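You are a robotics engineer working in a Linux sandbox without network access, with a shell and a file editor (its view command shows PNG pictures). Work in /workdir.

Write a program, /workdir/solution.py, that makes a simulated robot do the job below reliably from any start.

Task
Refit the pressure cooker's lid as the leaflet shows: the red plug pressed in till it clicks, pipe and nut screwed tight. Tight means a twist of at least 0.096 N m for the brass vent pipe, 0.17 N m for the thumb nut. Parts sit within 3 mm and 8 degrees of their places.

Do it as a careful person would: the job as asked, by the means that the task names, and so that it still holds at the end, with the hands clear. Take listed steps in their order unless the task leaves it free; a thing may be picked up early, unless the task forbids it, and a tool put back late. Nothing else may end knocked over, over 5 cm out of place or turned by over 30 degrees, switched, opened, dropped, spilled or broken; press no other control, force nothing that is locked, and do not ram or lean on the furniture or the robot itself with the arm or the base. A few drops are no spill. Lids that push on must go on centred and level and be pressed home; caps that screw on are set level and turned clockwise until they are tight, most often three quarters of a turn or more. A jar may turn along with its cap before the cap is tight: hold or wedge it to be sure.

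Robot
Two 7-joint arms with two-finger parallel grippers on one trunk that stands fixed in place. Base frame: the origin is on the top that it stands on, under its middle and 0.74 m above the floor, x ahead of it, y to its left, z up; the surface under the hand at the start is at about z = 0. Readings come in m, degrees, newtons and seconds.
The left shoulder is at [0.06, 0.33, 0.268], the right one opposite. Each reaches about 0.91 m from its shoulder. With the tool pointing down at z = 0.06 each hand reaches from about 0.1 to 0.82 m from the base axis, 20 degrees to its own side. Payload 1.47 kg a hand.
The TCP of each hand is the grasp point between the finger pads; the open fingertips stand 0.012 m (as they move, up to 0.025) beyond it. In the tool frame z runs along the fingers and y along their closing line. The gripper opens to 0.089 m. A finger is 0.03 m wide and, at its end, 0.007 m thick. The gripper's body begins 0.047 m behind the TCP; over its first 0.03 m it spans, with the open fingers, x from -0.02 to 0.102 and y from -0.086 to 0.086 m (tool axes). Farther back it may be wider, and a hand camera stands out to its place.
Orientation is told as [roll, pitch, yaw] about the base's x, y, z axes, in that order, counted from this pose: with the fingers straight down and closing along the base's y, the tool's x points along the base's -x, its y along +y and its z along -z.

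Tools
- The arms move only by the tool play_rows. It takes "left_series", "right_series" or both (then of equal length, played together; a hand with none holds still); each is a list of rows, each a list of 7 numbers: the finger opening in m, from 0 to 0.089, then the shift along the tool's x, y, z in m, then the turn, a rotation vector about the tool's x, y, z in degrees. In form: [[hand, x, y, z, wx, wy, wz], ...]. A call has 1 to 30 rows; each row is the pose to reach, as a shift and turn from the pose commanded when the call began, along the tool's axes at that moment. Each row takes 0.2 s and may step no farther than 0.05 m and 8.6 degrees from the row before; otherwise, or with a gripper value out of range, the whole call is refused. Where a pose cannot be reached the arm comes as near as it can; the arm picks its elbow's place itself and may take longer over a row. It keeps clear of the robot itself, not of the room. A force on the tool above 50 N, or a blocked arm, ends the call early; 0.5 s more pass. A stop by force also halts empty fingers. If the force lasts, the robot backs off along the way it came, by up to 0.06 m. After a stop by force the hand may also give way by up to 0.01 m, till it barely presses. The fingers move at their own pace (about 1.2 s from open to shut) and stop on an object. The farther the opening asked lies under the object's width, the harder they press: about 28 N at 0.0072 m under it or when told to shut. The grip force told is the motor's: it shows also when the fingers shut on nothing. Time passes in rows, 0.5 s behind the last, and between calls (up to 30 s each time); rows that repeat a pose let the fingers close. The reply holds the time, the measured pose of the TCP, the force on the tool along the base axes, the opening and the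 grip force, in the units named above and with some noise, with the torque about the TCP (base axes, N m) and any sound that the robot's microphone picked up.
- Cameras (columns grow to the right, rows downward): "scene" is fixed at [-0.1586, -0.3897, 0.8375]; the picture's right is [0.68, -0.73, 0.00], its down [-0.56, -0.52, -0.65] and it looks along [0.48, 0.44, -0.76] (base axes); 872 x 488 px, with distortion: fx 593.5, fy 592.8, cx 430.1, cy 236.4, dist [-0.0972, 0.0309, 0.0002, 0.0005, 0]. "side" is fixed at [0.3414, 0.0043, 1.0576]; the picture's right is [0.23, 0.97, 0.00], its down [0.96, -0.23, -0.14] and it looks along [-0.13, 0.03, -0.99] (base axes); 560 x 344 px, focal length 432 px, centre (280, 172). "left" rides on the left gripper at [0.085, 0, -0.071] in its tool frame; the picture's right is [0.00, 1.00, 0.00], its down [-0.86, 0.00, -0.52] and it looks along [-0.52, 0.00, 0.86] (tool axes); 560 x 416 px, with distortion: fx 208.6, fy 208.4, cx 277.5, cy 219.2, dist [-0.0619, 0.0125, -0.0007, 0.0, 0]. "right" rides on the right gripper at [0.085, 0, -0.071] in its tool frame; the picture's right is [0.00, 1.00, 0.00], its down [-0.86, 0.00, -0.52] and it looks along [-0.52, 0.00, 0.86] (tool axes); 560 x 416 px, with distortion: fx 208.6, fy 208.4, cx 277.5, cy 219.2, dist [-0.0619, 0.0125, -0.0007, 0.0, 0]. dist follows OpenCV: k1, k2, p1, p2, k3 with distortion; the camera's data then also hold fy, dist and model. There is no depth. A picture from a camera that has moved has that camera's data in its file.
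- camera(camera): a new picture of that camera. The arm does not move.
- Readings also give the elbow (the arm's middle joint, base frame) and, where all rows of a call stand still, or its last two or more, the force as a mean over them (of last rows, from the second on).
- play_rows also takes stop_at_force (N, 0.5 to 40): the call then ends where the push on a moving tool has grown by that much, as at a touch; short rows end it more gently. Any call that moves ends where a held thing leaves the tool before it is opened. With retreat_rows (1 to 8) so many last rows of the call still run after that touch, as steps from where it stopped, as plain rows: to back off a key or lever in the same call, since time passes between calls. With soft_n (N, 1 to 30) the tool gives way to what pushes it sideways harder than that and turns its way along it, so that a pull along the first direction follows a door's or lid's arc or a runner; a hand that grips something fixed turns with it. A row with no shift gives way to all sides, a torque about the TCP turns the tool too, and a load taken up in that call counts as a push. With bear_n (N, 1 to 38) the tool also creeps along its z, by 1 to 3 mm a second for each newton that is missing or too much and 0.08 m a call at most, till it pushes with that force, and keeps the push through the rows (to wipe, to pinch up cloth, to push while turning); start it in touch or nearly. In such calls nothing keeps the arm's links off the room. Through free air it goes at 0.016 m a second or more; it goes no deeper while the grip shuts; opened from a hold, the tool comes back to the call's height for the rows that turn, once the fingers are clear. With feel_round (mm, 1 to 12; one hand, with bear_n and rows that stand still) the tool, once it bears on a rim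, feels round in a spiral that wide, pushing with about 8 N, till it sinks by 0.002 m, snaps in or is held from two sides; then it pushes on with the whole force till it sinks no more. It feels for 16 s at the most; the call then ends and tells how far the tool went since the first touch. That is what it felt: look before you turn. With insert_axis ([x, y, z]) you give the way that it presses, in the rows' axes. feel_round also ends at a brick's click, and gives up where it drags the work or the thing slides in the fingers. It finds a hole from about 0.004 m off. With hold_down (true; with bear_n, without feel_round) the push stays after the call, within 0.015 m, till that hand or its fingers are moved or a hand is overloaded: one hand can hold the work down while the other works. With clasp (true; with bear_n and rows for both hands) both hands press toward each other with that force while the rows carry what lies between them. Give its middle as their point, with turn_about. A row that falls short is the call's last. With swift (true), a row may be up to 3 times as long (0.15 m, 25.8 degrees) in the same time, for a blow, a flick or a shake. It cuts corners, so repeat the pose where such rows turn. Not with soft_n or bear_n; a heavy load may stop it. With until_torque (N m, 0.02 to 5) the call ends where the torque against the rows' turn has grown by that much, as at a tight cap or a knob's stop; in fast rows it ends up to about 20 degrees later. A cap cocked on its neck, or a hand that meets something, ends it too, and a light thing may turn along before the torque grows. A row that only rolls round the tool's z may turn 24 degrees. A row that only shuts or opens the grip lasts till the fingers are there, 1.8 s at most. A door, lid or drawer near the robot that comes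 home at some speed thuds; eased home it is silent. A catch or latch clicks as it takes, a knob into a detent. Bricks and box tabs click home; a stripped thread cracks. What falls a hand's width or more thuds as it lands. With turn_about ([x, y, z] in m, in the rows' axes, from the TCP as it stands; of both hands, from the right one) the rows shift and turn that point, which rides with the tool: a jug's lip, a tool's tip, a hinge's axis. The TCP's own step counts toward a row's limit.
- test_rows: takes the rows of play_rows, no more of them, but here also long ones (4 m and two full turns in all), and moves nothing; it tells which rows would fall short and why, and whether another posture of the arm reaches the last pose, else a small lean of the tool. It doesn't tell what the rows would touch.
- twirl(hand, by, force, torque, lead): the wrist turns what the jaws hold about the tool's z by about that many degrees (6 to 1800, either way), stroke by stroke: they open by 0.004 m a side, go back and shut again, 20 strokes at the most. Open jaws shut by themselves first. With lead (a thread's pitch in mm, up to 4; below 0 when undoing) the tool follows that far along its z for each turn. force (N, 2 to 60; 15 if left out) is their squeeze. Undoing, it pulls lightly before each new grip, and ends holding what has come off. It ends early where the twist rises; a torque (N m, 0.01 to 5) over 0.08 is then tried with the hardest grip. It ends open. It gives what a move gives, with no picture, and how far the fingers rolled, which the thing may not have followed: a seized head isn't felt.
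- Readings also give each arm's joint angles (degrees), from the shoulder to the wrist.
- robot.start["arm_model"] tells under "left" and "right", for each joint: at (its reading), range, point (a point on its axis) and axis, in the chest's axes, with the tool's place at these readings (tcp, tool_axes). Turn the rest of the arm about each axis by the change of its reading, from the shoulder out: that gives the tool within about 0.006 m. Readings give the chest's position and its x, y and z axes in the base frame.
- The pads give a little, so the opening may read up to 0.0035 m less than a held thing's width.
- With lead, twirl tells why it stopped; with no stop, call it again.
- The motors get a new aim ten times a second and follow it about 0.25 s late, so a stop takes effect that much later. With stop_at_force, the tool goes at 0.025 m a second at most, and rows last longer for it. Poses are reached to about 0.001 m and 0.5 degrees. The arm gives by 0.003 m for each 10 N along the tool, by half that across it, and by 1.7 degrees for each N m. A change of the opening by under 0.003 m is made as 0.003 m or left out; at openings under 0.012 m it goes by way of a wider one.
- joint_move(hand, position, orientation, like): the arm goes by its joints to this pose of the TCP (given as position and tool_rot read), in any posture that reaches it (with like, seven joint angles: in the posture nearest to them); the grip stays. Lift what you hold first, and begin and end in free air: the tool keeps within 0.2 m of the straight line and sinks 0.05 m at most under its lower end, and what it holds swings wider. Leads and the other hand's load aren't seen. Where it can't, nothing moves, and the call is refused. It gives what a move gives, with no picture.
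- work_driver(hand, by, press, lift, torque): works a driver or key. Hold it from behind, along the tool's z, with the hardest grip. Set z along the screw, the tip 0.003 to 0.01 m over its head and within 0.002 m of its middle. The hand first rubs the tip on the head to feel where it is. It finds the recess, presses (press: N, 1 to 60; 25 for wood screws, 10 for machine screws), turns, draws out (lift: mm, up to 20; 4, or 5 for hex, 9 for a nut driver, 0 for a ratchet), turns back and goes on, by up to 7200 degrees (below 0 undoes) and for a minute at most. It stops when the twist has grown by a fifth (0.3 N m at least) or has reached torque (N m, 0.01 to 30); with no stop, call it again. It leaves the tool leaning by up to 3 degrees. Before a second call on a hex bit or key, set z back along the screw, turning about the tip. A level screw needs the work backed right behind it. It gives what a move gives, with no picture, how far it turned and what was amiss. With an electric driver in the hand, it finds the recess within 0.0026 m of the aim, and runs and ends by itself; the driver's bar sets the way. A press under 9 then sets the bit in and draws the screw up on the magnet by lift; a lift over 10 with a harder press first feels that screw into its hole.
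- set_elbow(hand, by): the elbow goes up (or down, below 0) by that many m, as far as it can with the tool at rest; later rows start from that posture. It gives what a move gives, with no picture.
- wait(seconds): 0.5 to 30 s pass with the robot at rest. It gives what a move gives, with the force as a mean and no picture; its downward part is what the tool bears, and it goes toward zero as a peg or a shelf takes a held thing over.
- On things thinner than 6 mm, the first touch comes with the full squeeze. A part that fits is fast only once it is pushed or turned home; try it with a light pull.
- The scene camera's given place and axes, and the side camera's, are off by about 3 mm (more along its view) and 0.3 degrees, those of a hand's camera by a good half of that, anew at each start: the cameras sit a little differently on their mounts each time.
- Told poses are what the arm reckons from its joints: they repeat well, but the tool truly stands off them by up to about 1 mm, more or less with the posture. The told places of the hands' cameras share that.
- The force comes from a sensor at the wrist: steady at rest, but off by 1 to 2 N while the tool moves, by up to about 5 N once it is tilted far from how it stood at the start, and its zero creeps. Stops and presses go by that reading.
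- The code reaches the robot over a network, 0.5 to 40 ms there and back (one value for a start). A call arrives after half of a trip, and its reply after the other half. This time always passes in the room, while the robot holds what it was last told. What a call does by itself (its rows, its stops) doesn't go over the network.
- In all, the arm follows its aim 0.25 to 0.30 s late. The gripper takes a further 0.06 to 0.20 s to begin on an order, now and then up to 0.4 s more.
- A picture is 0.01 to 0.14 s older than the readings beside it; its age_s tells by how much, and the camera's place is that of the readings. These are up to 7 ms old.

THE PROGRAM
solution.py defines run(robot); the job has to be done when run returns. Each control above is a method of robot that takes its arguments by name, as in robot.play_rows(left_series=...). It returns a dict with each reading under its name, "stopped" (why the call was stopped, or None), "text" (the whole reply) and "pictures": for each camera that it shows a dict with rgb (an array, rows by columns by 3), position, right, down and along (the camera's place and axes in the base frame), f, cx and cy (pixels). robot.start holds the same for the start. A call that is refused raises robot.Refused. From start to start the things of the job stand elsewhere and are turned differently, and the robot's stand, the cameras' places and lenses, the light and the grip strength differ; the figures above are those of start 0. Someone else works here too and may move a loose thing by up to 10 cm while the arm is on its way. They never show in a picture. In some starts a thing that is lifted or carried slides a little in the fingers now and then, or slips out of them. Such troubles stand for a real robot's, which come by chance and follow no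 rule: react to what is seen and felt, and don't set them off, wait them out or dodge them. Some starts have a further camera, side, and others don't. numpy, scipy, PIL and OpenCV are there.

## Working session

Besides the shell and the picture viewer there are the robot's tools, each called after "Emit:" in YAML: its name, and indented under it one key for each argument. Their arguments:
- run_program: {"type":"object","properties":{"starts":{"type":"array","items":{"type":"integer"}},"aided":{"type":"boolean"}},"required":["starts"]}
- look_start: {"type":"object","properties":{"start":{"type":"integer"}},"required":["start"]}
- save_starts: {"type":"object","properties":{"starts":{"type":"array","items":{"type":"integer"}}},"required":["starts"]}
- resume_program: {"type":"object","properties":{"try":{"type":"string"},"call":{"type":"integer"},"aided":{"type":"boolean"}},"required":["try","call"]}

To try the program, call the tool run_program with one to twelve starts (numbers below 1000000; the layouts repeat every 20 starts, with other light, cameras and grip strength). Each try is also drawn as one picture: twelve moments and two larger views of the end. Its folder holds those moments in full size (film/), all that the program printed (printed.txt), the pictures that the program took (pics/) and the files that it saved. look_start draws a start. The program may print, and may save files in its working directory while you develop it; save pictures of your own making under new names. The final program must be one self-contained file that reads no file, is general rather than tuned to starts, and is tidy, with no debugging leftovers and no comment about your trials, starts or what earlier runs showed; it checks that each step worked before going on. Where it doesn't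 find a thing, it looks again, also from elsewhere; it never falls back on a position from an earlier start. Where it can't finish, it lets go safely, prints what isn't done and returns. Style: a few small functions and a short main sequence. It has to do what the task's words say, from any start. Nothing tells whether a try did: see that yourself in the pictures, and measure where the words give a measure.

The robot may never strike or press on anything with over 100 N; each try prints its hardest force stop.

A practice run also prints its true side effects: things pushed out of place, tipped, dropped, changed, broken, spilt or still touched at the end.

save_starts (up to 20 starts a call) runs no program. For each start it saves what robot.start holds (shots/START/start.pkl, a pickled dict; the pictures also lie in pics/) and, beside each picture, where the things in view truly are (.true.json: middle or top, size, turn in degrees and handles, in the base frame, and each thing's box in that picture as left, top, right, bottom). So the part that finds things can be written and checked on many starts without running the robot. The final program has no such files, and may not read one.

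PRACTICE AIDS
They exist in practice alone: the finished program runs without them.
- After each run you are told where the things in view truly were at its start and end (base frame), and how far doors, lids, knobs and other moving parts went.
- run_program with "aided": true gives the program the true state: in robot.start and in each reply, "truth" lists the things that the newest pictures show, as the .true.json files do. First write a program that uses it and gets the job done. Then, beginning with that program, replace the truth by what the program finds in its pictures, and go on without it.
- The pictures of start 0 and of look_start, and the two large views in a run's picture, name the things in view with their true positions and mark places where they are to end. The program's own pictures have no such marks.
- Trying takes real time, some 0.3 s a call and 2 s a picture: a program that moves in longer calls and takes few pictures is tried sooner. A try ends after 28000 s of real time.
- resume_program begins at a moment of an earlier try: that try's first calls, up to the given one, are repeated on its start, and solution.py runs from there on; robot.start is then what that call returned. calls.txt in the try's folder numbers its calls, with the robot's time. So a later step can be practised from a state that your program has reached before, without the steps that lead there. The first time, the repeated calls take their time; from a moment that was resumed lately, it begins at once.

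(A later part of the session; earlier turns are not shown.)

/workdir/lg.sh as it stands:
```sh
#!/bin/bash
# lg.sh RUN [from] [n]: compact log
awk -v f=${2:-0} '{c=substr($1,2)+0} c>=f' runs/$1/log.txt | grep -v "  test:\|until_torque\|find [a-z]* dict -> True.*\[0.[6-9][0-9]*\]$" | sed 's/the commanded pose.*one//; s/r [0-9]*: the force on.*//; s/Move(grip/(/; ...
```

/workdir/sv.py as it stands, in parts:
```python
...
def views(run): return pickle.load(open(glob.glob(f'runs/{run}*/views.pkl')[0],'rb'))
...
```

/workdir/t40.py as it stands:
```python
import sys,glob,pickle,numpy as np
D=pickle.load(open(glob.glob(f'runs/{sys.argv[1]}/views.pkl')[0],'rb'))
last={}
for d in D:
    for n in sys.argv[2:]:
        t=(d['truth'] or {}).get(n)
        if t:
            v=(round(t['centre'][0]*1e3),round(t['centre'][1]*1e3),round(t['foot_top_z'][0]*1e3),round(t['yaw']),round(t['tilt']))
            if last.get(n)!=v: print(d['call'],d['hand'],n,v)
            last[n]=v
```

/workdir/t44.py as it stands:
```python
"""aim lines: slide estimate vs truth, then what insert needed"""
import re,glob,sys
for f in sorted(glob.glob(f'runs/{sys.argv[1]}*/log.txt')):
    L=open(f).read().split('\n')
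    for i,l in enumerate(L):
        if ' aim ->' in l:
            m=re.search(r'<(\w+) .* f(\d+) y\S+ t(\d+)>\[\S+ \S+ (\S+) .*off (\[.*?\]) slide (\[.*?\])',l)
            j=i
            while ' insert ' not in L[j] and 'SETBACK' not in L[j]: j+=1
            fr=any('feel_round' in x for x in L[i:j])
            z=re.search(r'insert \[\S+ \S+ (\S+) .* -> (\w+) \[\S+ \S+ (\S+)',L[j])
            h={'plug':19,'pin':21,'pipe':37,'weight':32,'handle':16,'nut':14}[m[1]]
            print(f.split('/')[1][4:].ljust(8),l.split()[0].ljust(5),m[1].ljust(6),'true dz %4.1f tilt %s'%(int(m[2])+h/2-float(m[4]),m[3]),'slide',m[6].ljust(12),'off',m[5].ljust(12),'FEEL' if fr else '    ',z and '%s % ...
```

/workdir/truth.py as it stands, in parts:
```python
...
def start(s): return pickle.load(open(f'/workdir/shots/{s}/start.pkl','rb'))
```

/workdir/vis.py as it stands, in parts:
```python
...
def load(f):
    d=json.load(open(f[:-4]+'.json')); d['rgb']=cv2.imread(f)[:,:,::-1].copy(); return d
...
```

```bash
cd /workdir && W=200 ./lg.sh 033_start49 0 60; sed -n 145,153p runs/033_start49/calls.txt; python3 t40.py 033_start49 plug | head -30
```

```text
c40 t57 find lid dict -> True [287.5 55.0 13.2 -90.9 0] <lid 285 54 f0 y-90 t0> [0.68, 0.0, 0.43, 0.39]
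c49 t76 find lid list -> True [287.7 54.4 13.2 -91.9 0] <lid 285 54 f0 y-90 t0> [0.63]
c49 t76 calibrate R [ 0.0015  0.0004  0.0053 -0.0068  0.0021  0.0016] [286.6 54.8 13.2 -90.3 0] <lid 285 54 f0 y-90 t0>
c62 t103 find lid list -> True [287.0 55.8 13.2 -90.1 0] <lid 285 54 f0 y-90 t0> [0.74]
c62 t103 calibrate L [ 0.0014 -0.0007  0.0001 -0.0038  0.0036  0.0022] [284.8 54.7 13.2 -89.5 0] <lid 285 54 f0 y-90 t0>
c62 t103 find plug dict -> True [137.6 189.6 9.5 0.0 0] <plug 138 190 f0 y103 t0> [0.8, 0.0, 0.0, 0.0]
c62 t103 find pipe dict -> True [260.9 386.2 9.3 -13.4 90] <pipe 264 386 f0 y-13 t90> [0.72, 0.41, 0.0, 0.0]
c62 t103 find pin dict -> True [166.4 21.8 10.5 0.0 0] <pin 166 21 f0 y6 t0> [0.0, 0.0, 0.0, 0.0, 0.68, 0.0, 0.0, 0.0]
c62 t103 find handle dict -> True [266.1 -208.1 8.0 265.6 0] <handle 266 -208 f0 y-94 t0> [0.76, 0.0, 0.0, 0.0]
c62 t103 find weight dict -> True [425.4 80.9 16.0 0.0 0] <weight 427 79 f0 y111 t0> [0.67, 0.0, 0.0, 0.0, 0.67, 0.3, 0.25, 0.0, 0.53, 0.0, 0.0, 0.0, 0.53, 0.0, 0.0, 0.0, 0.67, 0.32, 0.0, 0.0, 0.67, 0
c62 t103 find nut dict -> True [250.0 -323.0 7.0 0.0 0] <nut 249 -324 f0 y89 t0> [0.71, 0.29, 0.0, 0.0, 0.71, 0.42, 0.33, 0.31]
c85 t134 plan plug False -> (L ([138.1 188.7 35.7 120.0 -20] w18/32 goal[370.0 210.0 9.5 128.8 0] 0)) 
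c90 t142 find plug list -> True [137.6 189.4 9.5 0.0 0] <plug 138 190 f0 y103 t0> [0.86]
c98 t153 pick L plug -> ([138.6 188.1 35.4 120.1 -20] w18/32 goal[370.0 210.0 9.5 128.8 0] 0) w 0.0177
c99 t153 HEARD thud
c100 t154      {} [152.6 166.8 130. ] 122.1 F [0.1, -0.4, -0.2] Mz -0.02 gap 0.0133 r 1: the held thing left the tool; the c
c100 t154 SETBACK the left hand did not get through: stopped in row 1 (left hand): the held thing left the tool;  (0.0133, 0.0887)
c130 t201 find plug dict -> True [122.1 147.2 9.5 0.0 0] <plug 138 190 f0 y103 t0> [0.71, 0.0, 0.0, 0.0]
c142 t201 plan plug False -> (R ([122.1 147.2 34.5 285.0 0] w18/32 goal[254.3 90.2 38.5 -9.8 0] 0)) 
c147 t216 find plug list -> True [122.6 147.8 9.5 0.0 180] <plug 138 190 f0 y103 t0> [0.79]
c147 t216 pick R plug w 0.0320
c150 t217 REFUSED play_rows row 1 steps farther than a row can; nothing moved
c181 t273 plan plug False -> (R ([106.3 146.2 28.6 180.0 55] w18/32 goal[370.0 -210.0 12.3 111.1 105] 0)) 
c187 t284 find plug list -> True [122.6 146.6 9.5 180.0 180] <plug 138 190 f0 y103 t0> [0.83]
c195 t295 pick R plug -> ([108.4 146.5 28.5 180.6 55] w18/32 goal[370.0 -210.0 12.3 111.1 105] 0) w 0.0177
c202 t305 put_down 
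c204 t305 plan plug False -> (R ([362.2 -189.8 27.7 111.1 59] w18/32 goal[370.0 -150.0 9.5 120.1 0] 0)) 
c210 t312 find plug list -> True [370.3 -212.4 9.0 112.9 90] <plug 370 -211 f-4 y23 t90> [0.85]
c217 t321 pick R plug -> ([361.8 -192.5 27.4 112.7 59] w18/32 goal[370.0 -150.0 9.5 120.1 0] 0) w 0.0173
c224 t332 put_down 
c226 t332 plan plug False -> (R ([370.0 -150.0 34.5 210.1 0] w18/32 goal[254.7 90.0 38.5 155.1 0] 0)) 
c232 t339 find plug list -> True [371.0 -148.5 9.5 120.1 0] <plug 369 -149 f0 y-26 t0> [0.87]
c242 t350 pick R plug -> ([370.9 -148.4 34.6 209.9 0] w18/32 goal[254.7 90.0 38.5 155.1 0] 0) w 0.0173
c246 t354 sight_lid R View -> True [286.3 54.3 13.2 -90.2 0] <lid 285 54 f0 y-90 t0> agree 0.76
c250 t357 aim -> [255.4 90.0 66.1 244.9 0] <plug 254 88 f46 y8 t0>[256.1 89.9 58.2 154.8 0] off [-1.2  0.7] slide [2.5 0. ]
c254 t362      {'stop_at_force': 3} [255.3  90.6  71.7] -115.0 F [0.0, 0.2, -0.1] Mz 0.0 gap 0.0177 
c255 t364      {'bear_n': 6} [255.4  90.4  66. ] -115.0 F [-1.0, -2.0, 5.6] Mz -0.01 gap 0.0177 
c255 t364 insert [255.4 90.0 66.1 244.9 0] -> True [255.4 90.4 66.0 245.0 -0]
c260 t371      {'stop_at_force': 2.5} [256.7  91.3  72.6] -115.0 F [0.0, 0.3, 0.6] Mz 0.0 gap 0.0 
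c260 t371 touch R plug -> 0.0006 
c261 t372 HEARD snap
c261 t372      {'bear_n': 15} [257.7  93.6  71.5] -115.1 F [-0.8, -1.9, 13.8] Mz 0.0 gap 0.0 
c263 t374 fit plug 
c265 t374 plan pin False -> (R ([165.8 21.4 36.5 270.0 0] w13/27 goal[316.5 90.1 37.5 -31.4 0] 0)) 
c270 t379 find pin list -> True [166.4 22.8 10.5 0.0 0] <pin 166 21 f0 y6 t0> [0.81]
c281 t391 pick R pin -> ([166.5 23.3 36.9 269.7 0] w13/27 goal[316.5 90.1 37.5 -31.4 0] 0) w 0.0129
c285 t395 sight_lid R View -> True [285.7 54.5 13.2 -89.6 0] <lid 284 54 f0 y-89 t0> agree 0.64
c289 t398 aim -> [315.2 91.2 63.9 238.3 0] <pin 313 90 f48 y-25 t0>[315.2 90.8 58.3 -31.3 0] off [-0.3  0.6] slide [0. 0.]
c291 t401      {'stop_at_force': 3} [315.5  90.9  63.5] -121.6 F [-0.4, 0.2, 0.5] Mz -0.01 gap 0.0129 
c291 t401 insert [315.2 91.2 63.9 238.3 0] -> True [315.5 90.9 63.5 238.4 0]
c296 t407      {'stop_at_force': 2.5} [315.3  90.4  72.3] -121.9 F [-0.2, 0.2, 0.8] Mz -0.01 gap 0.0 
c296 t407 touch R pin -> -0.0007 
c297 t408 fit pin 
c303 t416 plan pipe False -> (L ([261.8 386.7 31.6 256.0 -20] w37/51 goal[370.0 270.0 9.3 259.0 90] 0)) 
c308 t422 find pipe list -> True [262.3 384.3 9.3 -12.3 90] <pipe 264 386 f0 y-13 t90> [0.78]
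c315 t430 pick L pipe -> ([262.7 385.6 32.4 257.8 -20] w37/51 goal[370.0 270.0 9.3 259.0 90] 0) w 0.0367
c320 t438      {'stop_at_force': 4} [371.4 270.2  32.4] 169.2 F [0.0, -0.5, -0.1] Mz -0.03 gap 0.0367 
c322 t440 put_down 
c324 t440 plan pipe False -> (L ([365.1 244.5 29.6 259.0 50] w6/26 goal[370.0 210.0 18.5 248.8 0] 0)) 
c330 t448 find pipe list -> True [392.6 268.5 9.3 260.8 90] <pipe 394 266 f-4 y-12 t90> [0.49, 0.76, 0.0, 0.0, 0.0]
145 214.6 s play_rows
146 215.6 s wait
147 215.7 s camera
148 216.6 s play_rows
149 217.4 s play_rows
150 221.2 s play_rows
151 222.2 s wait
152 222.2 s camera
153 225.2 s play_rows
8 left plug (138, 190, 0, 103, 0)
210 right plug (370, -211, -4, 23, 90)
232 right plug (369, -149, 0, -26, 0)
246 right plug (251, 88, 103, 9, 1)
250 right plug (254, 88, 46, 8, 0)
270 right plug (254, 89, 28, 9, 0)
540 left plug (254, 88, 28, 9, 0)
608 left plug (254, 87, 28, 9, 0)
721 left plug (258, 87, 28, 7, 0)
```

```bash
cd /workdir && python3 - <<'E'
import json,glob,numpy as np,os,pickle
for s in range(20):
    d={}
    for f in glob.glob(f'shots/{s}/pics/*.true.json'):
        j=json.load(open(f))
        for t in (j if isinstance(j,list) else j.get('things',j)):
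            d[t['name']]=t
    st=pickle.load(open(f'shots/{s}/start.pkl','rb'))
    b=[np.add(st['arm_model'][h]['point'][0],st['chest position'])[:2].round(3) for h in('left','right')]
    t=d.get('small cooker lid')
    if t:
        c=np.array(t['centre'][:2]); print(s,c.round(3),round(t['yaw']),[round(np.linalg.norm(c-x),2) for x in b],b[0])
E
python3 t44.py 033 | sort -k3,3 -s | cut -c1-170 | head -90
```

```text
0 [ 0.222 -0.067] 116 [np.float64(0.43), np.float64(0.31)] [0.06 0.33]
1 [0.276 0.037] -69 [np.float64(0.36), np.float64(0.43)] [0.06 0.33]
2 [ 0.219 -0.011] -34 [np.float64(0.38), np.float64(0.36)] [0.06 0.33]
3 [ 0.255 -0.092] 153 [np.float64(0.46), np.float64(0.31)] [0.06 0.33]
4 [ 0.393 -0.11 ] -145 [np.float64(0.55), np.float64(0.4)] [0.06 0.33]
5 [0.339 0.082] 83 [np.float64(0.37), np.float64(0.5)] [0.06 0.33]
6 [ 0.175 -0.117] -178 [np.float64(0.46), np.float64(0.24)] [0.06 0.33]
7 [ 0.175 -0.02 ] -74 [np.float64(0.37), np.float64(0.33)] [0.06 0.33]
8 [ 0.381 -0.095] 79 [np.float64(0.53), np.float64(0.4)] [0.06 0.33]
9 [0.285 0.054] -90 [np.float64(0.36), np.float64(0.45)] [0.06 0.33]
10 [0.422 0.068] 95 [np.float64(0.45), np.float64(0.54)] [0.06 0.33]
11 [0.324 0.031] -87 [np.float64(0.4), np.float64(0.45)] [0.06 0.33]
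12 [0.253 0.078] -88 [np.float64(0.32), np.float64(0.45)] [0.06 0.33]
13 [ 0.226 -0.117] -74 [np.float64(0.48), np.float64(0.27)] [0.06 0.33]
14 [0.391 0.033] -67 [np.float64(0.44), np.float64(0.49)] [0.06 0.33]
15 [ 0.262 -0.142] -132 [np.float64(0.51), np.float64(0.28)] [0.06 0.33]
16 [ 0.266 -0.019] -101 [np.float64(0.41), np.float64(0.37)] [0.06 0.33]
17 [0.332 0.088] 81 [np.float64(0.36), np.float64(0.5)] [0.06 0.33]
18 [0.395 0.123] -71 [np.float64(0.39), np.float64(0.56)] [0.06 0.33]
19 [0.35  0.021] 172 [np.float64(0.42), np.float64(0.46)] [0.06 0.33]
start40  c89   plug   true dz -0.1 tilt 0 slide [0. 0.]      off [-0.7 -1.6]       True +0.3
start41  c93   plug   true dz  0.0 tilt 0 slide [0. 0.]      off [-0.3 -0.8]       True +0.1
start42  c88   plug   true dz -0.3 tilt 0 slide [0. 0.]      off [-0.3  0.3]       True -0.1
start46  c82   plug   true dz -0.4 tilt 1 slide [0. 0.]      off [-0.3 -1.1]       True +0.1
start48  c88   plug   true dz -1.1 tilt 0 slide [0. 0.]      off [ 0.6 -0.6]       True +1.2
start50  c85   plug   true dz  0.0 tilt 0 slide [0.3 0. ]    off [-0.4 -0.6]       True -0.2
start51  c87   plug   true dz  0.1 tilt 1 slide [0. 0.]      off [-0.2  0.7]       True -1.2
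start52  c87   plug   true dz  0.4 tilt 0 slide [0.5 0. ]    off [-0.3  0.8]       True -0.5
start56  c89   plug   true dz  0.0 tilt 0 slide [0. 0.]      off [-0.   0.7]       True +0.3
start57  c87   plug   true dz  0.1 tilt 0 slide [0. 0.]      off [-0.5  0.8]       True -0.1
start59  c89   plug   true dz  0.0 tilt 0 slide [0. 0.]      off [-0.7  0.8]  FEEL True -0.1
start40  c332  handle true dz  0.1 tilt 1 slide [0. 0.]      off [-1.1  0.3]       True +0.0
start41  c449  handle true dz -0.6 tilt 0 slide [-0.   0.7]  off [-0.   0.2]       True +0.1
start42  c529  handle true dz -0.3 tilt 180 slide [0. 0.]      off [ 0.2 -0.5]  FEEL True -1.2
start48  c318  handle true dz -0.8 tilt 0 slide [0. 0.]      off [-0.1 -0.4]       True +0.0
start49  c590  handle true dz  0.0 tilt 0 slide [ 0.  -0.2]  off [-0.4 -0. ]       True -0.1
start50  c409  handle true dz -0.5 tilt 0 slide [0. 0.]      off [-2.4  0.2]       True -0.3
start51  c394  handle true dz  0.0 tilt 0 slide [0. 0.]      off [-0.2  0.6]       True -0.2
start52  c374  handle true dz  0.1 tilt 0 slide [ 0. -1.]    off [-0.4 -0.6]       True +0.1
start56  c341  handle true dz -0.7 tilt 0 slide [ 0.  -0.5]  off [0.3 0.2]         True -0.5
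start57  c330  handle true dz -0.1 tilt 0 slide [0. 0.]      off [0.5 0.6]         True -0.4
start59  c365  handle true dz -0.2 tilt 0 slide [0. 0.]      off [0.8 0.1]         True +0.0
start40  c454  nut    true dz -0.2 tilt 180 slide [0.3 0. ]    off [0.2 0.2]         None
start40  c590  nut    true dz -0.3 tilt 0 slide [0. 0.]      off [ 0.2 -0.3]       True +0.0
start41  c484  nut    true dz -0.7 tilt 0 slide [0. 0.]      off [-0.2  0.4]       True +0.0
start42  c668  nut    true dz -7.0 tilt 0 slide [6.5 0. ]    off [-0.3  0.1]       True +0.2
start48  c352  nut    true dz -0.1 tilt 0 slide [0. 0.]      off [0.2 0.1]         True +0.1
start49  c626  nut    true dz -3.8 tilt 1 slide [4. 0.]      off [ 0.3 -0.1]       True -0.1
start50  c535  nut    true dz -0.2 tilt 180 slide [0.3 0. ]    off [-0.5  0.7]       None
start50  c649  nut    true dz -0.5 tilt 0 slide [0.3 0. ]    off [-0.5  0.4]       True -0.3
start51  c425  nut    true dz  0.0 tilt 1 slide [0.3 0. ]    off [0.3 0.1]         True -0.6
start52  c405  nut    true dz -0.1 tilt 0 slide [0. 0.]      off [0.7 0.5]         True +0.0
start56  c369  nut    true dz -0.1 tilt 0 slide [0. 0.]      off [0.5 0.5]         True -0.3
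start57  c363  nut    true dz  0.2 tilt 0 slide [0.3 0. ]    off [0.1 0.6]         True -0.4
start59  c398  nut    true dz -0.6 tilt 0 slide [0. 0.]      off [ 0.4 -0.2]       True -0.1
start40  c126  pin    true dz -0.6 tilt 0 slide [0. 0.]      off [-1.3 -0.7]       True +0.1
start41  c173  pin    true dz  0.0 tilt 0 slide [0.3 0. ]    off [ 0.1 -0.8]       True -0.7
start42  c218  pin    true dz  0.4 tilt 2 slide [0. 0.]      off [-0.1  0. ]       True -0.2
start46  c119  pin    true dz  0.0 tilt 0 slide [0. 0.]      off [0.2 0.1]         True +0.0
start48  c129  pin    true dz -0.4 tilt 0 slide [0. 0.]      off [ 0.8 -1. ]       True +0.5
start49  c289  pin    true dz  0.2 tilt 0 slide [0. 0.]      off [-0.3  0.6]       True -0.4
start50  c119  pin    true dz  0.1 tilt 1 slide [0. 0.]      off [ 0.3 -0.3]       True -0.2
start51  c159  pin    true dz  0.2 tilt 1 slide [0. 0.]      off [-0.4  0.5]       True -0.3
start52  c120  pin    true dz -0.1 tilt 1 slide [0. 0.]      off [ 0.1 -0.3]       True -0.1
start56  c120  pin    true dz -0.3 tilt 0 slide [0. 0.]      off [0.2 1. ]         True -0.3
start57  c125  pin    true dz  0.4 tilt 0 slide [0. 0.]      off [-1.2 -0.8]  FEEL True -0.4
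start59  c133  pin    true dz  0.4 tilt 0 slide [0. 0.]      off [-0.8  0.9]       True -0.2
start40  c207  pipe   true dz -2.0 tilt 0 slide [1.5 0. ]    off [-1.   0.2]       True +0.2
start41  c255  pipe   true dz -0.2 tilt 0 slide [0. 0.]      off [-1.6  0.1]       True +0.2
start42  c309  pipe   true dz -1.2 tilt 1 slide [2. 0.]      off [-0.5 -0.2]       True -0.8
start46  c201  pipe   true dz  0.0 tilt 1 slide [0. 0.]      off [-0.3  0.5]       True +0.1
start48  c189  pipe   true dz -0.4 tilt 1 slide [0. 0.]      off [-0.1  0.1]       True -0.1
start49  c471  pipe   true dz -0.6 tilt 1 slide [0. 0.]      off [-0.6 -0. ]       True +0.2
start50  c241  pipe   true dz  0.5 tilt 0 slide [0. 0.]      off [-0.4  0.1]       True -0.1
start51  c241  pipe   true dz -0.2 tilt 1 slide [0. 0.]      off [-0.9  0.6]       True -0.1
start52  c203  pipe   true dz  0.0 tilt 1 slide [0. 0.]      off [-0.8  0. ]       True -0.2
start56  c214  pipe   true dz -0.1 tilt 1 slide [0. 0.]      off [-0.4 -0. ]       True +0.2
start57  c208  pipe   true dz -0.1 tilt 0 slide [0. 0.]      off [-1.9  0.7]       True +0.1
start59  c194  pipe   true dz -0.2 tilt 0 slide [0. 0.]      off [-0.4  0. ]       True -0.1
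start49  c250  plug   true dz -2.7 tilt 0 slide [2.5 0. ]    off [-1.2  0.7]       True -0.1
start40  c295  weight true dz -0.4 tilt 0 slide [0. 0.]      off [-0.3 -0. ]       True +0.1
start41  c368  weight true dz -2.1 tilt 0 slide [2. 0.]      off [-0.4 -0.4]       True -0.1
start42  c442  weight true dz  0.1 tilt 0 slide [0. 0.]      off [0.6 0.4]         True +0.0
start46  c290  weight true dz -0.2 tilt 0 slide [0. 0.]      off [-0.2 -0.7]       True +0.1
start48  c282  weight true dz -0.5 tilt 0 slide [0. 0.]      off [-0.1 -0.1]       True +0.2
start49  c556  weight true dz  0.3 tilt 0 slide [0. 0.]      off [-0.8 -0.3]       True +0.1
start50  c374  weight true dz -0.1 tilt 0 slide [0. 0.]      off [ 0.7 -0.1]       True +1.8
start51  c329  weight true dz -0.6 tilt 0 slide [0. 0.]      off [-0.2 -0.1]       True +0.6
start52  c288  weight true dz -0.3 tilt 0 slide [0. 0.]      off [ 0.1 -0.4]       True +0.1
start56  c304  weight true dz -0.2 tilt 0 slide [0. 0.]      off [-0.2 -0.1]       True -0.1
start57  c294  weight true dz -0.2 tilt 0 slide [0. 0.]      off [0.7 0.3]         True +0.0
start59  c283  weight true dz  0.0 tilt 0 slide [0. 0.]      off [0.4 0.6]         True -0.1
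```

```bash
cd /workdir && python3 t40.py 033_start42 handle | head -30; W=200 ./lg.sh 033_start42 445 50; cat runs/033_start42/printed.txt
```

```text
8 left handle (226, -208, 0, 28, 0)
478 right handle (277, -180, 0, 20, 180)
525 left handle (291, 25, 110, -49, 180)
529 left handle (294, -102, 72, -50, 180)
564 right handle (293, -106, 21, -50, 175)
780 right handle (293, -105, 30, -52, 180)
815 left handle (319, -79, 30, -34, 180)
c445 t633      {'stop_at_force': 3} [220.3 -15.1  90.5] 115.5 F [0.0, -0.6, 0.6] Mz -0.01 gap 0.0291 
c445 t633 insert [220.3 -14.8 90.5 115.3 0] -> True [220.3 -15.1 90.5 115.5 0]
c450 t639      {'stop_at_force': 2.5} [220.2 -14.1 106.2] 115.2 F [0.1, 0.1, 1.1] Mz 0.0 gap 0.0 
c450 t639 touch L weight -> -0.0008 
c451 t640 fit weight 
c458 t648 plan handle False -> (R ([260.6 -187.9 28.0 208.6 0] w31/45 goal[370.0 -300.0 8.0 95.5 0] 0)) 
c463 t656 find handle list -> True [226.6 -206.4 8.0 28.3 0] <handle 226 -208 f0 y28 t0> [0.8]
c472 t667 pick R handle -> ([261.4 -187.4 28.4 208.2 0] w31/45 goal[370.0 -300.0 8.0 95.5 0] 0) w 0.0333
c473 t668      {} [ 261.8 -187.8  130.2] -151.8 F [-0.1, -0.1, -0.7] Mz -0.01 gap 0.0003 r 1: the held thing left the tool; the c
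c473 t668 SETBACK the right hand did not get through: stopped in row 1 (right hand): the held thing left the tool;  (0.0, 0.0003)
c502 t714 find handle dict -> True [277.5 -178.8 8.0 20.9 0] <handle 277 -180 f0 y20 t180> [0.78, 0.0, 0.0, 0.0]
c505 t714 plan handle False -> (L ([230.8 -196.6 28.0 200.9 0] w28/42 goal[295.8 -101.4 38.0 -49.2 0] 0)) 
c511 t729 find handle list -> True [276.7 -180.3 8.0 20.3 0] <handle 277 -180 f0 y20 t180> [0.84]
c521 t740 pick L handle -> ([229.8 -197.4 28.1 200.4 -0] w28/42 goal[295.8 -101.4 38.0 -49.2 0] 0) w 0.0282
c525 t744 sight_lid L View -> True [220.4 -15.5 13.2 -49.5 0] <lid 220 -16 f0 y-49 t0> agree 0.67
c529 t748 aim -> [261.6 -64.1 58.1 130.6 -0] <handle 294 -102 f72 y-50 t180>[294.0 -101.6 80.3 -49.6 -0] off [ 0.2 -0.5] slide [0. 0.]
c531 t750      {'stop_at_force': 3} [261.7 -64.7  87.2] 131.0 F [0.4, -0.4, -1.0] Mz -0.01 gap 0.0282 
c532 t753      {'bear_n': 6} [261.8 -64.2  62.6] 131.0 F [0.2, -0.5, -0.8] Mz 0.0 gap 0.0282 
c533 t770      {'bear_n': 7, 'feel_round': 3} [260.7 -67.5  56.9] 129.8 F [2.8, 1.7, 5.9] Mz 0.0 gap 0.0282 
c533 t770 insert [261.6 -64.1 58.1 130.6 -0] -> True [260.7 -67.5 56.9 129.8 0]
c535 t773 fit handle 
c559 t782 plan nut False -> (R ([191.3 -394.8 32.1 150.0 -35] w25/39 goal[370.0 -330.0 7.0 120.0 0] 0)) 
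c564 t788 find nut list -> True [185.1 -392.5 7.0 0.0 0] <nut 185 -392 f0 y-152 t0> [0.81]
c572 t797      {} [ 202.8 -402.9   60.4] 150.3 F [0.3, -0.7, -0.8] Mz -0.02 gap 0.0 r 1: the held thing left the tool; the c
c572 t797 SETBACK the right hand did not get through: stopped in row 1 (right hand): the held thing left the tool;  (0.0416, 0.0)
c603 t846 find nut dict -> True [180.6 -389.5 7.0 0.0 0] <nut 181 -390 f0 y-163 t0> [0.76, 0.33, 0.46, 0.38, 0.74, 0.41, 0.46, 0.37]
c625 t862 plan nut False -> (R ([187.4 -393.4 32.1 150.0 -35] w25/39 goal[370.0 -330.0 7.0 -60.0 0] 0)) 
c630 t867 find nut list -> True [181.4 -390.6 7.0 0.0 0] <nut 181 -390 f0 y-163 t0> [0.82]
c636 t875 pick R nut -> ([188.1 -394.7 32.0 149.9 -35] w25/39 goal[370.0 -330.0 7.0 -60.0 0] 0) w 0.0243
c641 t882      {'stop_at_force': 4} [ 369.8 -338.    32. ] 89.8 F [0.3, -0.6, -0.1] Mz 0.04 gap 0.0243 
c643 t884 put_down 
c645 t884 plan nut False -> (R ([370.0 -330.0 28.0 180.0 0] w25/39 goal[266.7 -73.0 59.0 81.2 0] 180)) 
c651 t891 find nut list -> True [369.9 -329.9 7.0 -60.0 0] <nut 370 -330 f0 y137 t0> [0.86]
c660 t901 pick R nut -> ([370.0 -329.9 27.8 179.8 0] w25/39 goal[266.7 -73.0 59.0 81.2 0] 180) w 0.0243
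c664 t907 sight_lid R View -> True [221.6 -18.6 13.2 -50.5 0] <lid 221 -19 f0 y-50 t0> agree 0.74
c668 t910 stud [-0.5  0.3]
c668 t910 aim -> [265.7 -72.5 86.3 321.0 0] <nut 266 -73 f71 y-84 t0>[266.7 -73.0 85.0 81.3 0] off [-0.3  0.1] slide [6.5 0. ]
c670 t913      {'stop_at_force': 3} [265.9 -72.5  86.5] -39.0 F [0.3, -0.8, -0.3] Mz 0.01 gap 0.024 
c671 t915      {'bear_n': 6} [265.9 -72.4  86.5] -39.0 F [-1.4, -2.5, 5.0] Mz 0.0 gap 0.024 
c671 t915 insert [265.7 -72.5 86.3 321.0 0] -> True [265.9 -72.4 86.5 321.0 0]
c745 t1102      {'bear_n': 10} [266.1 -72.4  76.8] -43.3 F [-3.9, -5.2, 12.9] Mz 0.12 gap 0.025 
c746 t1104      {'bear_n': 10} [266.1 -72.4  76.7] -47.6 F [-3.5, -4.2, 10.2] Mz 0.19 gap 0.025 
c747 t1105      {'bear_n': 10} [266.  -72.1  76.3] -51.9 F [-2.6, -4.1, 9.5] Mz 0.21 gap 0.025 
c748 t1106      {'bear_n': 10} [266.5 -71.8  75.9] -56.6 F [-2.2, -3.9, 8.9] Mz 0.18 gap 0.025 
c755 t1114      {'bear_n': 10} [265.6 -72.3  76.7] -52.9 F [-1.5, -3.6, 9.3] Mz 0.2 gap 0.025 
c756 t1115      {'bear_n': 10} [265.5 -72.1  76.1] -57.3 F [-1.7, -4.2, 9.5] Mz 0.19 gap 0.025 
c757 t1116      {'bear_n': 10} [265.8 -72.1  75.4] -62.1 F [-2.0, -3.6, 9.5] Mz 0.14 gap 0.025 
c764 t1124      {'bear_n': 10} [265.5 -72.2  76.8] -63.4 F [-3.3, -3.4, 9.4] Mz 0.11 gap 0.025 
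c765 t1125      {'bear_n': 10} [265.4 -72.4  76.4] -68.0 F [-2.8, -3.5, 9.4] Mz 0.02 gap 0.0243 
c770 t1131      {'bear_n': 13} [266.3 -71.2  76.7] -47.9 F [-3.1, -2.1, 10.4] Mz 0.27 gap 0.0243 
Setback: the pin is not in the fingers
Setback: the right hand did not get through: stopped in row 1 (right hand): the held thing left the tool; the commanded pose is now the measured one
Setback: the right hand did not get through: stopped in row 1 (right hand): the held thing left the tool; the commanded pose is now the measured one
The lid is refitted.
END calls 842 tests 91 t 1252 real 2361 cpu 78
```

```bash
cd /workdir && cat sv.py && python3 - <<'E'
import pickle,cv2,numpy as np
V=pickle.load(open('runs/033_start42/views.pkl','rb'))
ims=[]
for v in V:
    if v['call'] in (463,511):
        im=v['picture']['rgb']; ims.append(cv2.resize(im[40:330,60:500],None,fx=2.2,fy=2.2,interpolation=cv2.INTER_CUBIC))
print([v['call'] for v in V if 455<v['call']<535])
cv2.imwrite('v/a.png',np.vstack(ims)[...,::-1])
E
```

```text
"""sv.py RUN calls... : crops of stored views about the tool's target, with the believed things drawn in"""
import sys,glob,pickle
exec(open('p1.py').read()+open('p2.py').read()+open('p3.py').read())
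from mont import mont
def views(run): return pickle.load(open(glob.glob(f'runs/{run}*/views.pkl')[0],'rb'))
def mk(d):
    return View(d['picture'],np.zeros(6) if d['mount'] is None else d['mount'],[placed(p,d['pose']) for p in finger_boxes(d['width'])+([] if d['load'] is None else [d['load']])])
def crop(v,c=(280,219),r=110,sc=2.5,lines=(),gamma=.7):
    im=cv2.copyMakeBorder(v.picture['rgb'][:,:,::-1],r,r,r,r,cv2.BORDER_CONSTANT)
    x,y=int(np.clip(c[0],0,559)),int(np.clip(c[1],0,415))
    im=cv2.resize(im[y:y+2*r,x:x+2*r],None,fx=sc,fy=sc,interpolation=cv2.INTER_CUBIC); im=np.uint8(255*(im/255.)**gamma)
    for P in lines:
        for u in (v.pixels(P)-[x-r,y-r]+.5)*sc-.5: cv2.circle(im,(int(round(u[0])),int(round(u[1]))),1,(0,255,0),-1)
    return im
if __name__=='__main__':
    D=views(sys.argv[1]); o=[]
    print([d['call'] for d in D])
    for c in sys.argv[2:]:
        d=min(D,key=lambda d:abs(d['call']-int(c))); im=crop(mk(d)); cv2.putText(im,str(d['call']),(5,20),0,.7,(0,255,255),2); o.append(im)
    mont(o,'v/a.png',3)
[463, 478, 481, 484, 487, 493, 496, 499, 502, 511, 519, 525, 529]
```

View /workdir/v/a.png

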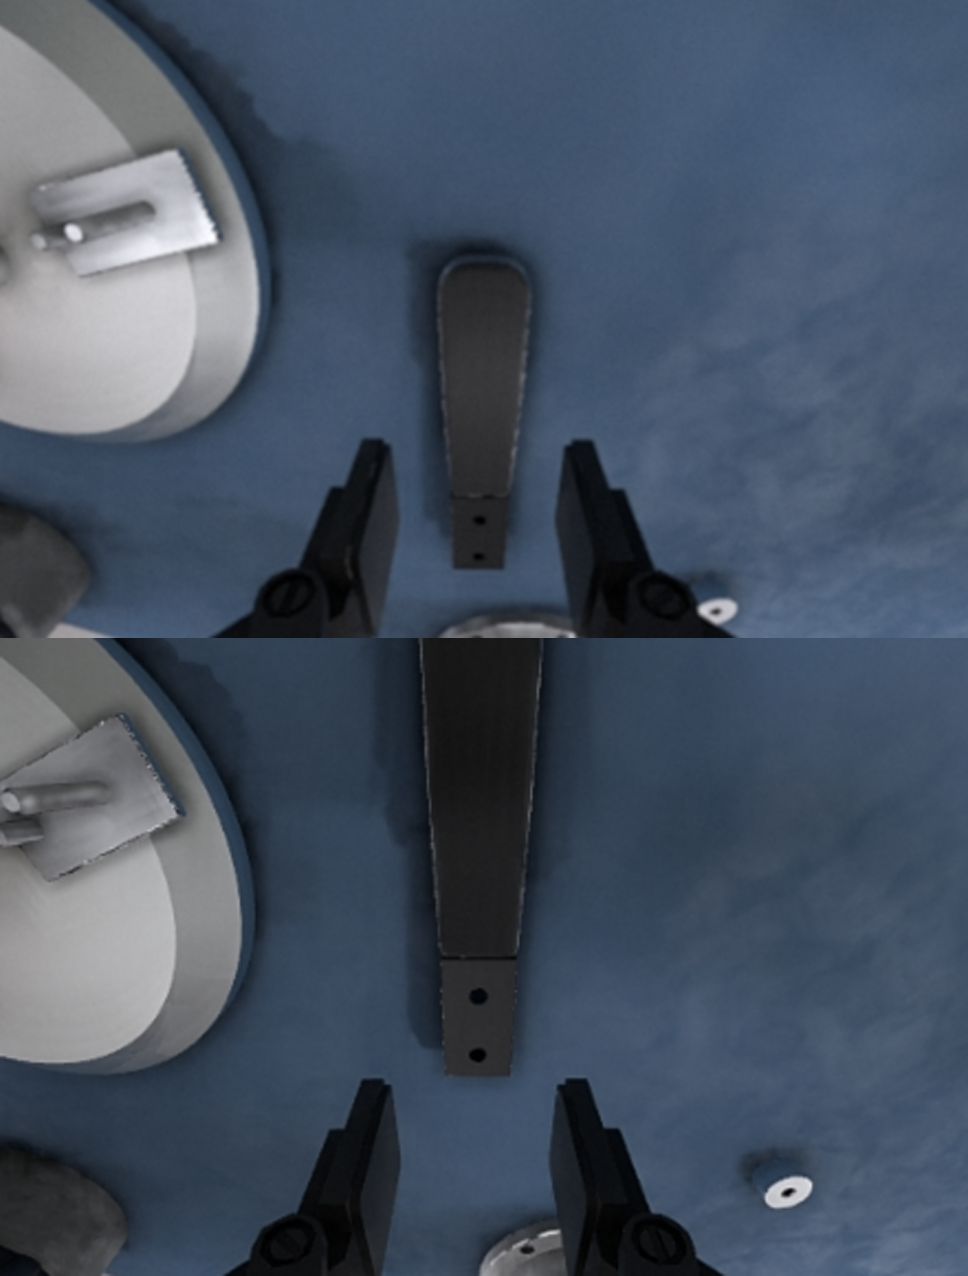

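```bash
cd /workdir && python3 - <<'E'
import pickle,cv2,numpy as np
def get(run,f):
    return [v for v in pickle.load(open(f'runs/{run}/views.pkl','rb')) if f(v)]
ims=[]
for run in ('033_start42','033_start40','033_start41','033_start48'):
    for v in get(run,lambda v:v.get('ref') and v['held'][0]=='handle')[:1]:
        im=v['picture']['rgb']; im=np.uint8(255*(im/255.)**.55)
        ims.append(cv2.resize(im[110:330,170:390],None,fx=2.8,fy=2.8,interpolation=cv2.INTER_CUBIC))
cv2.imwrite('v/a.png',np.vstack([np.hstack(ims[:2]),np.hstack(ims[2:4])])[...,::-1])
E
ls runs/033_start42/film
```

```text
00_0s.png
01_33s.png
02_70s.png
03_148s.png
04_216s.png
05_302s.png
06_414s.png
07_577s.png
08_770s.png
09_953s.png
10_1118s.png
11_1252s.png
```

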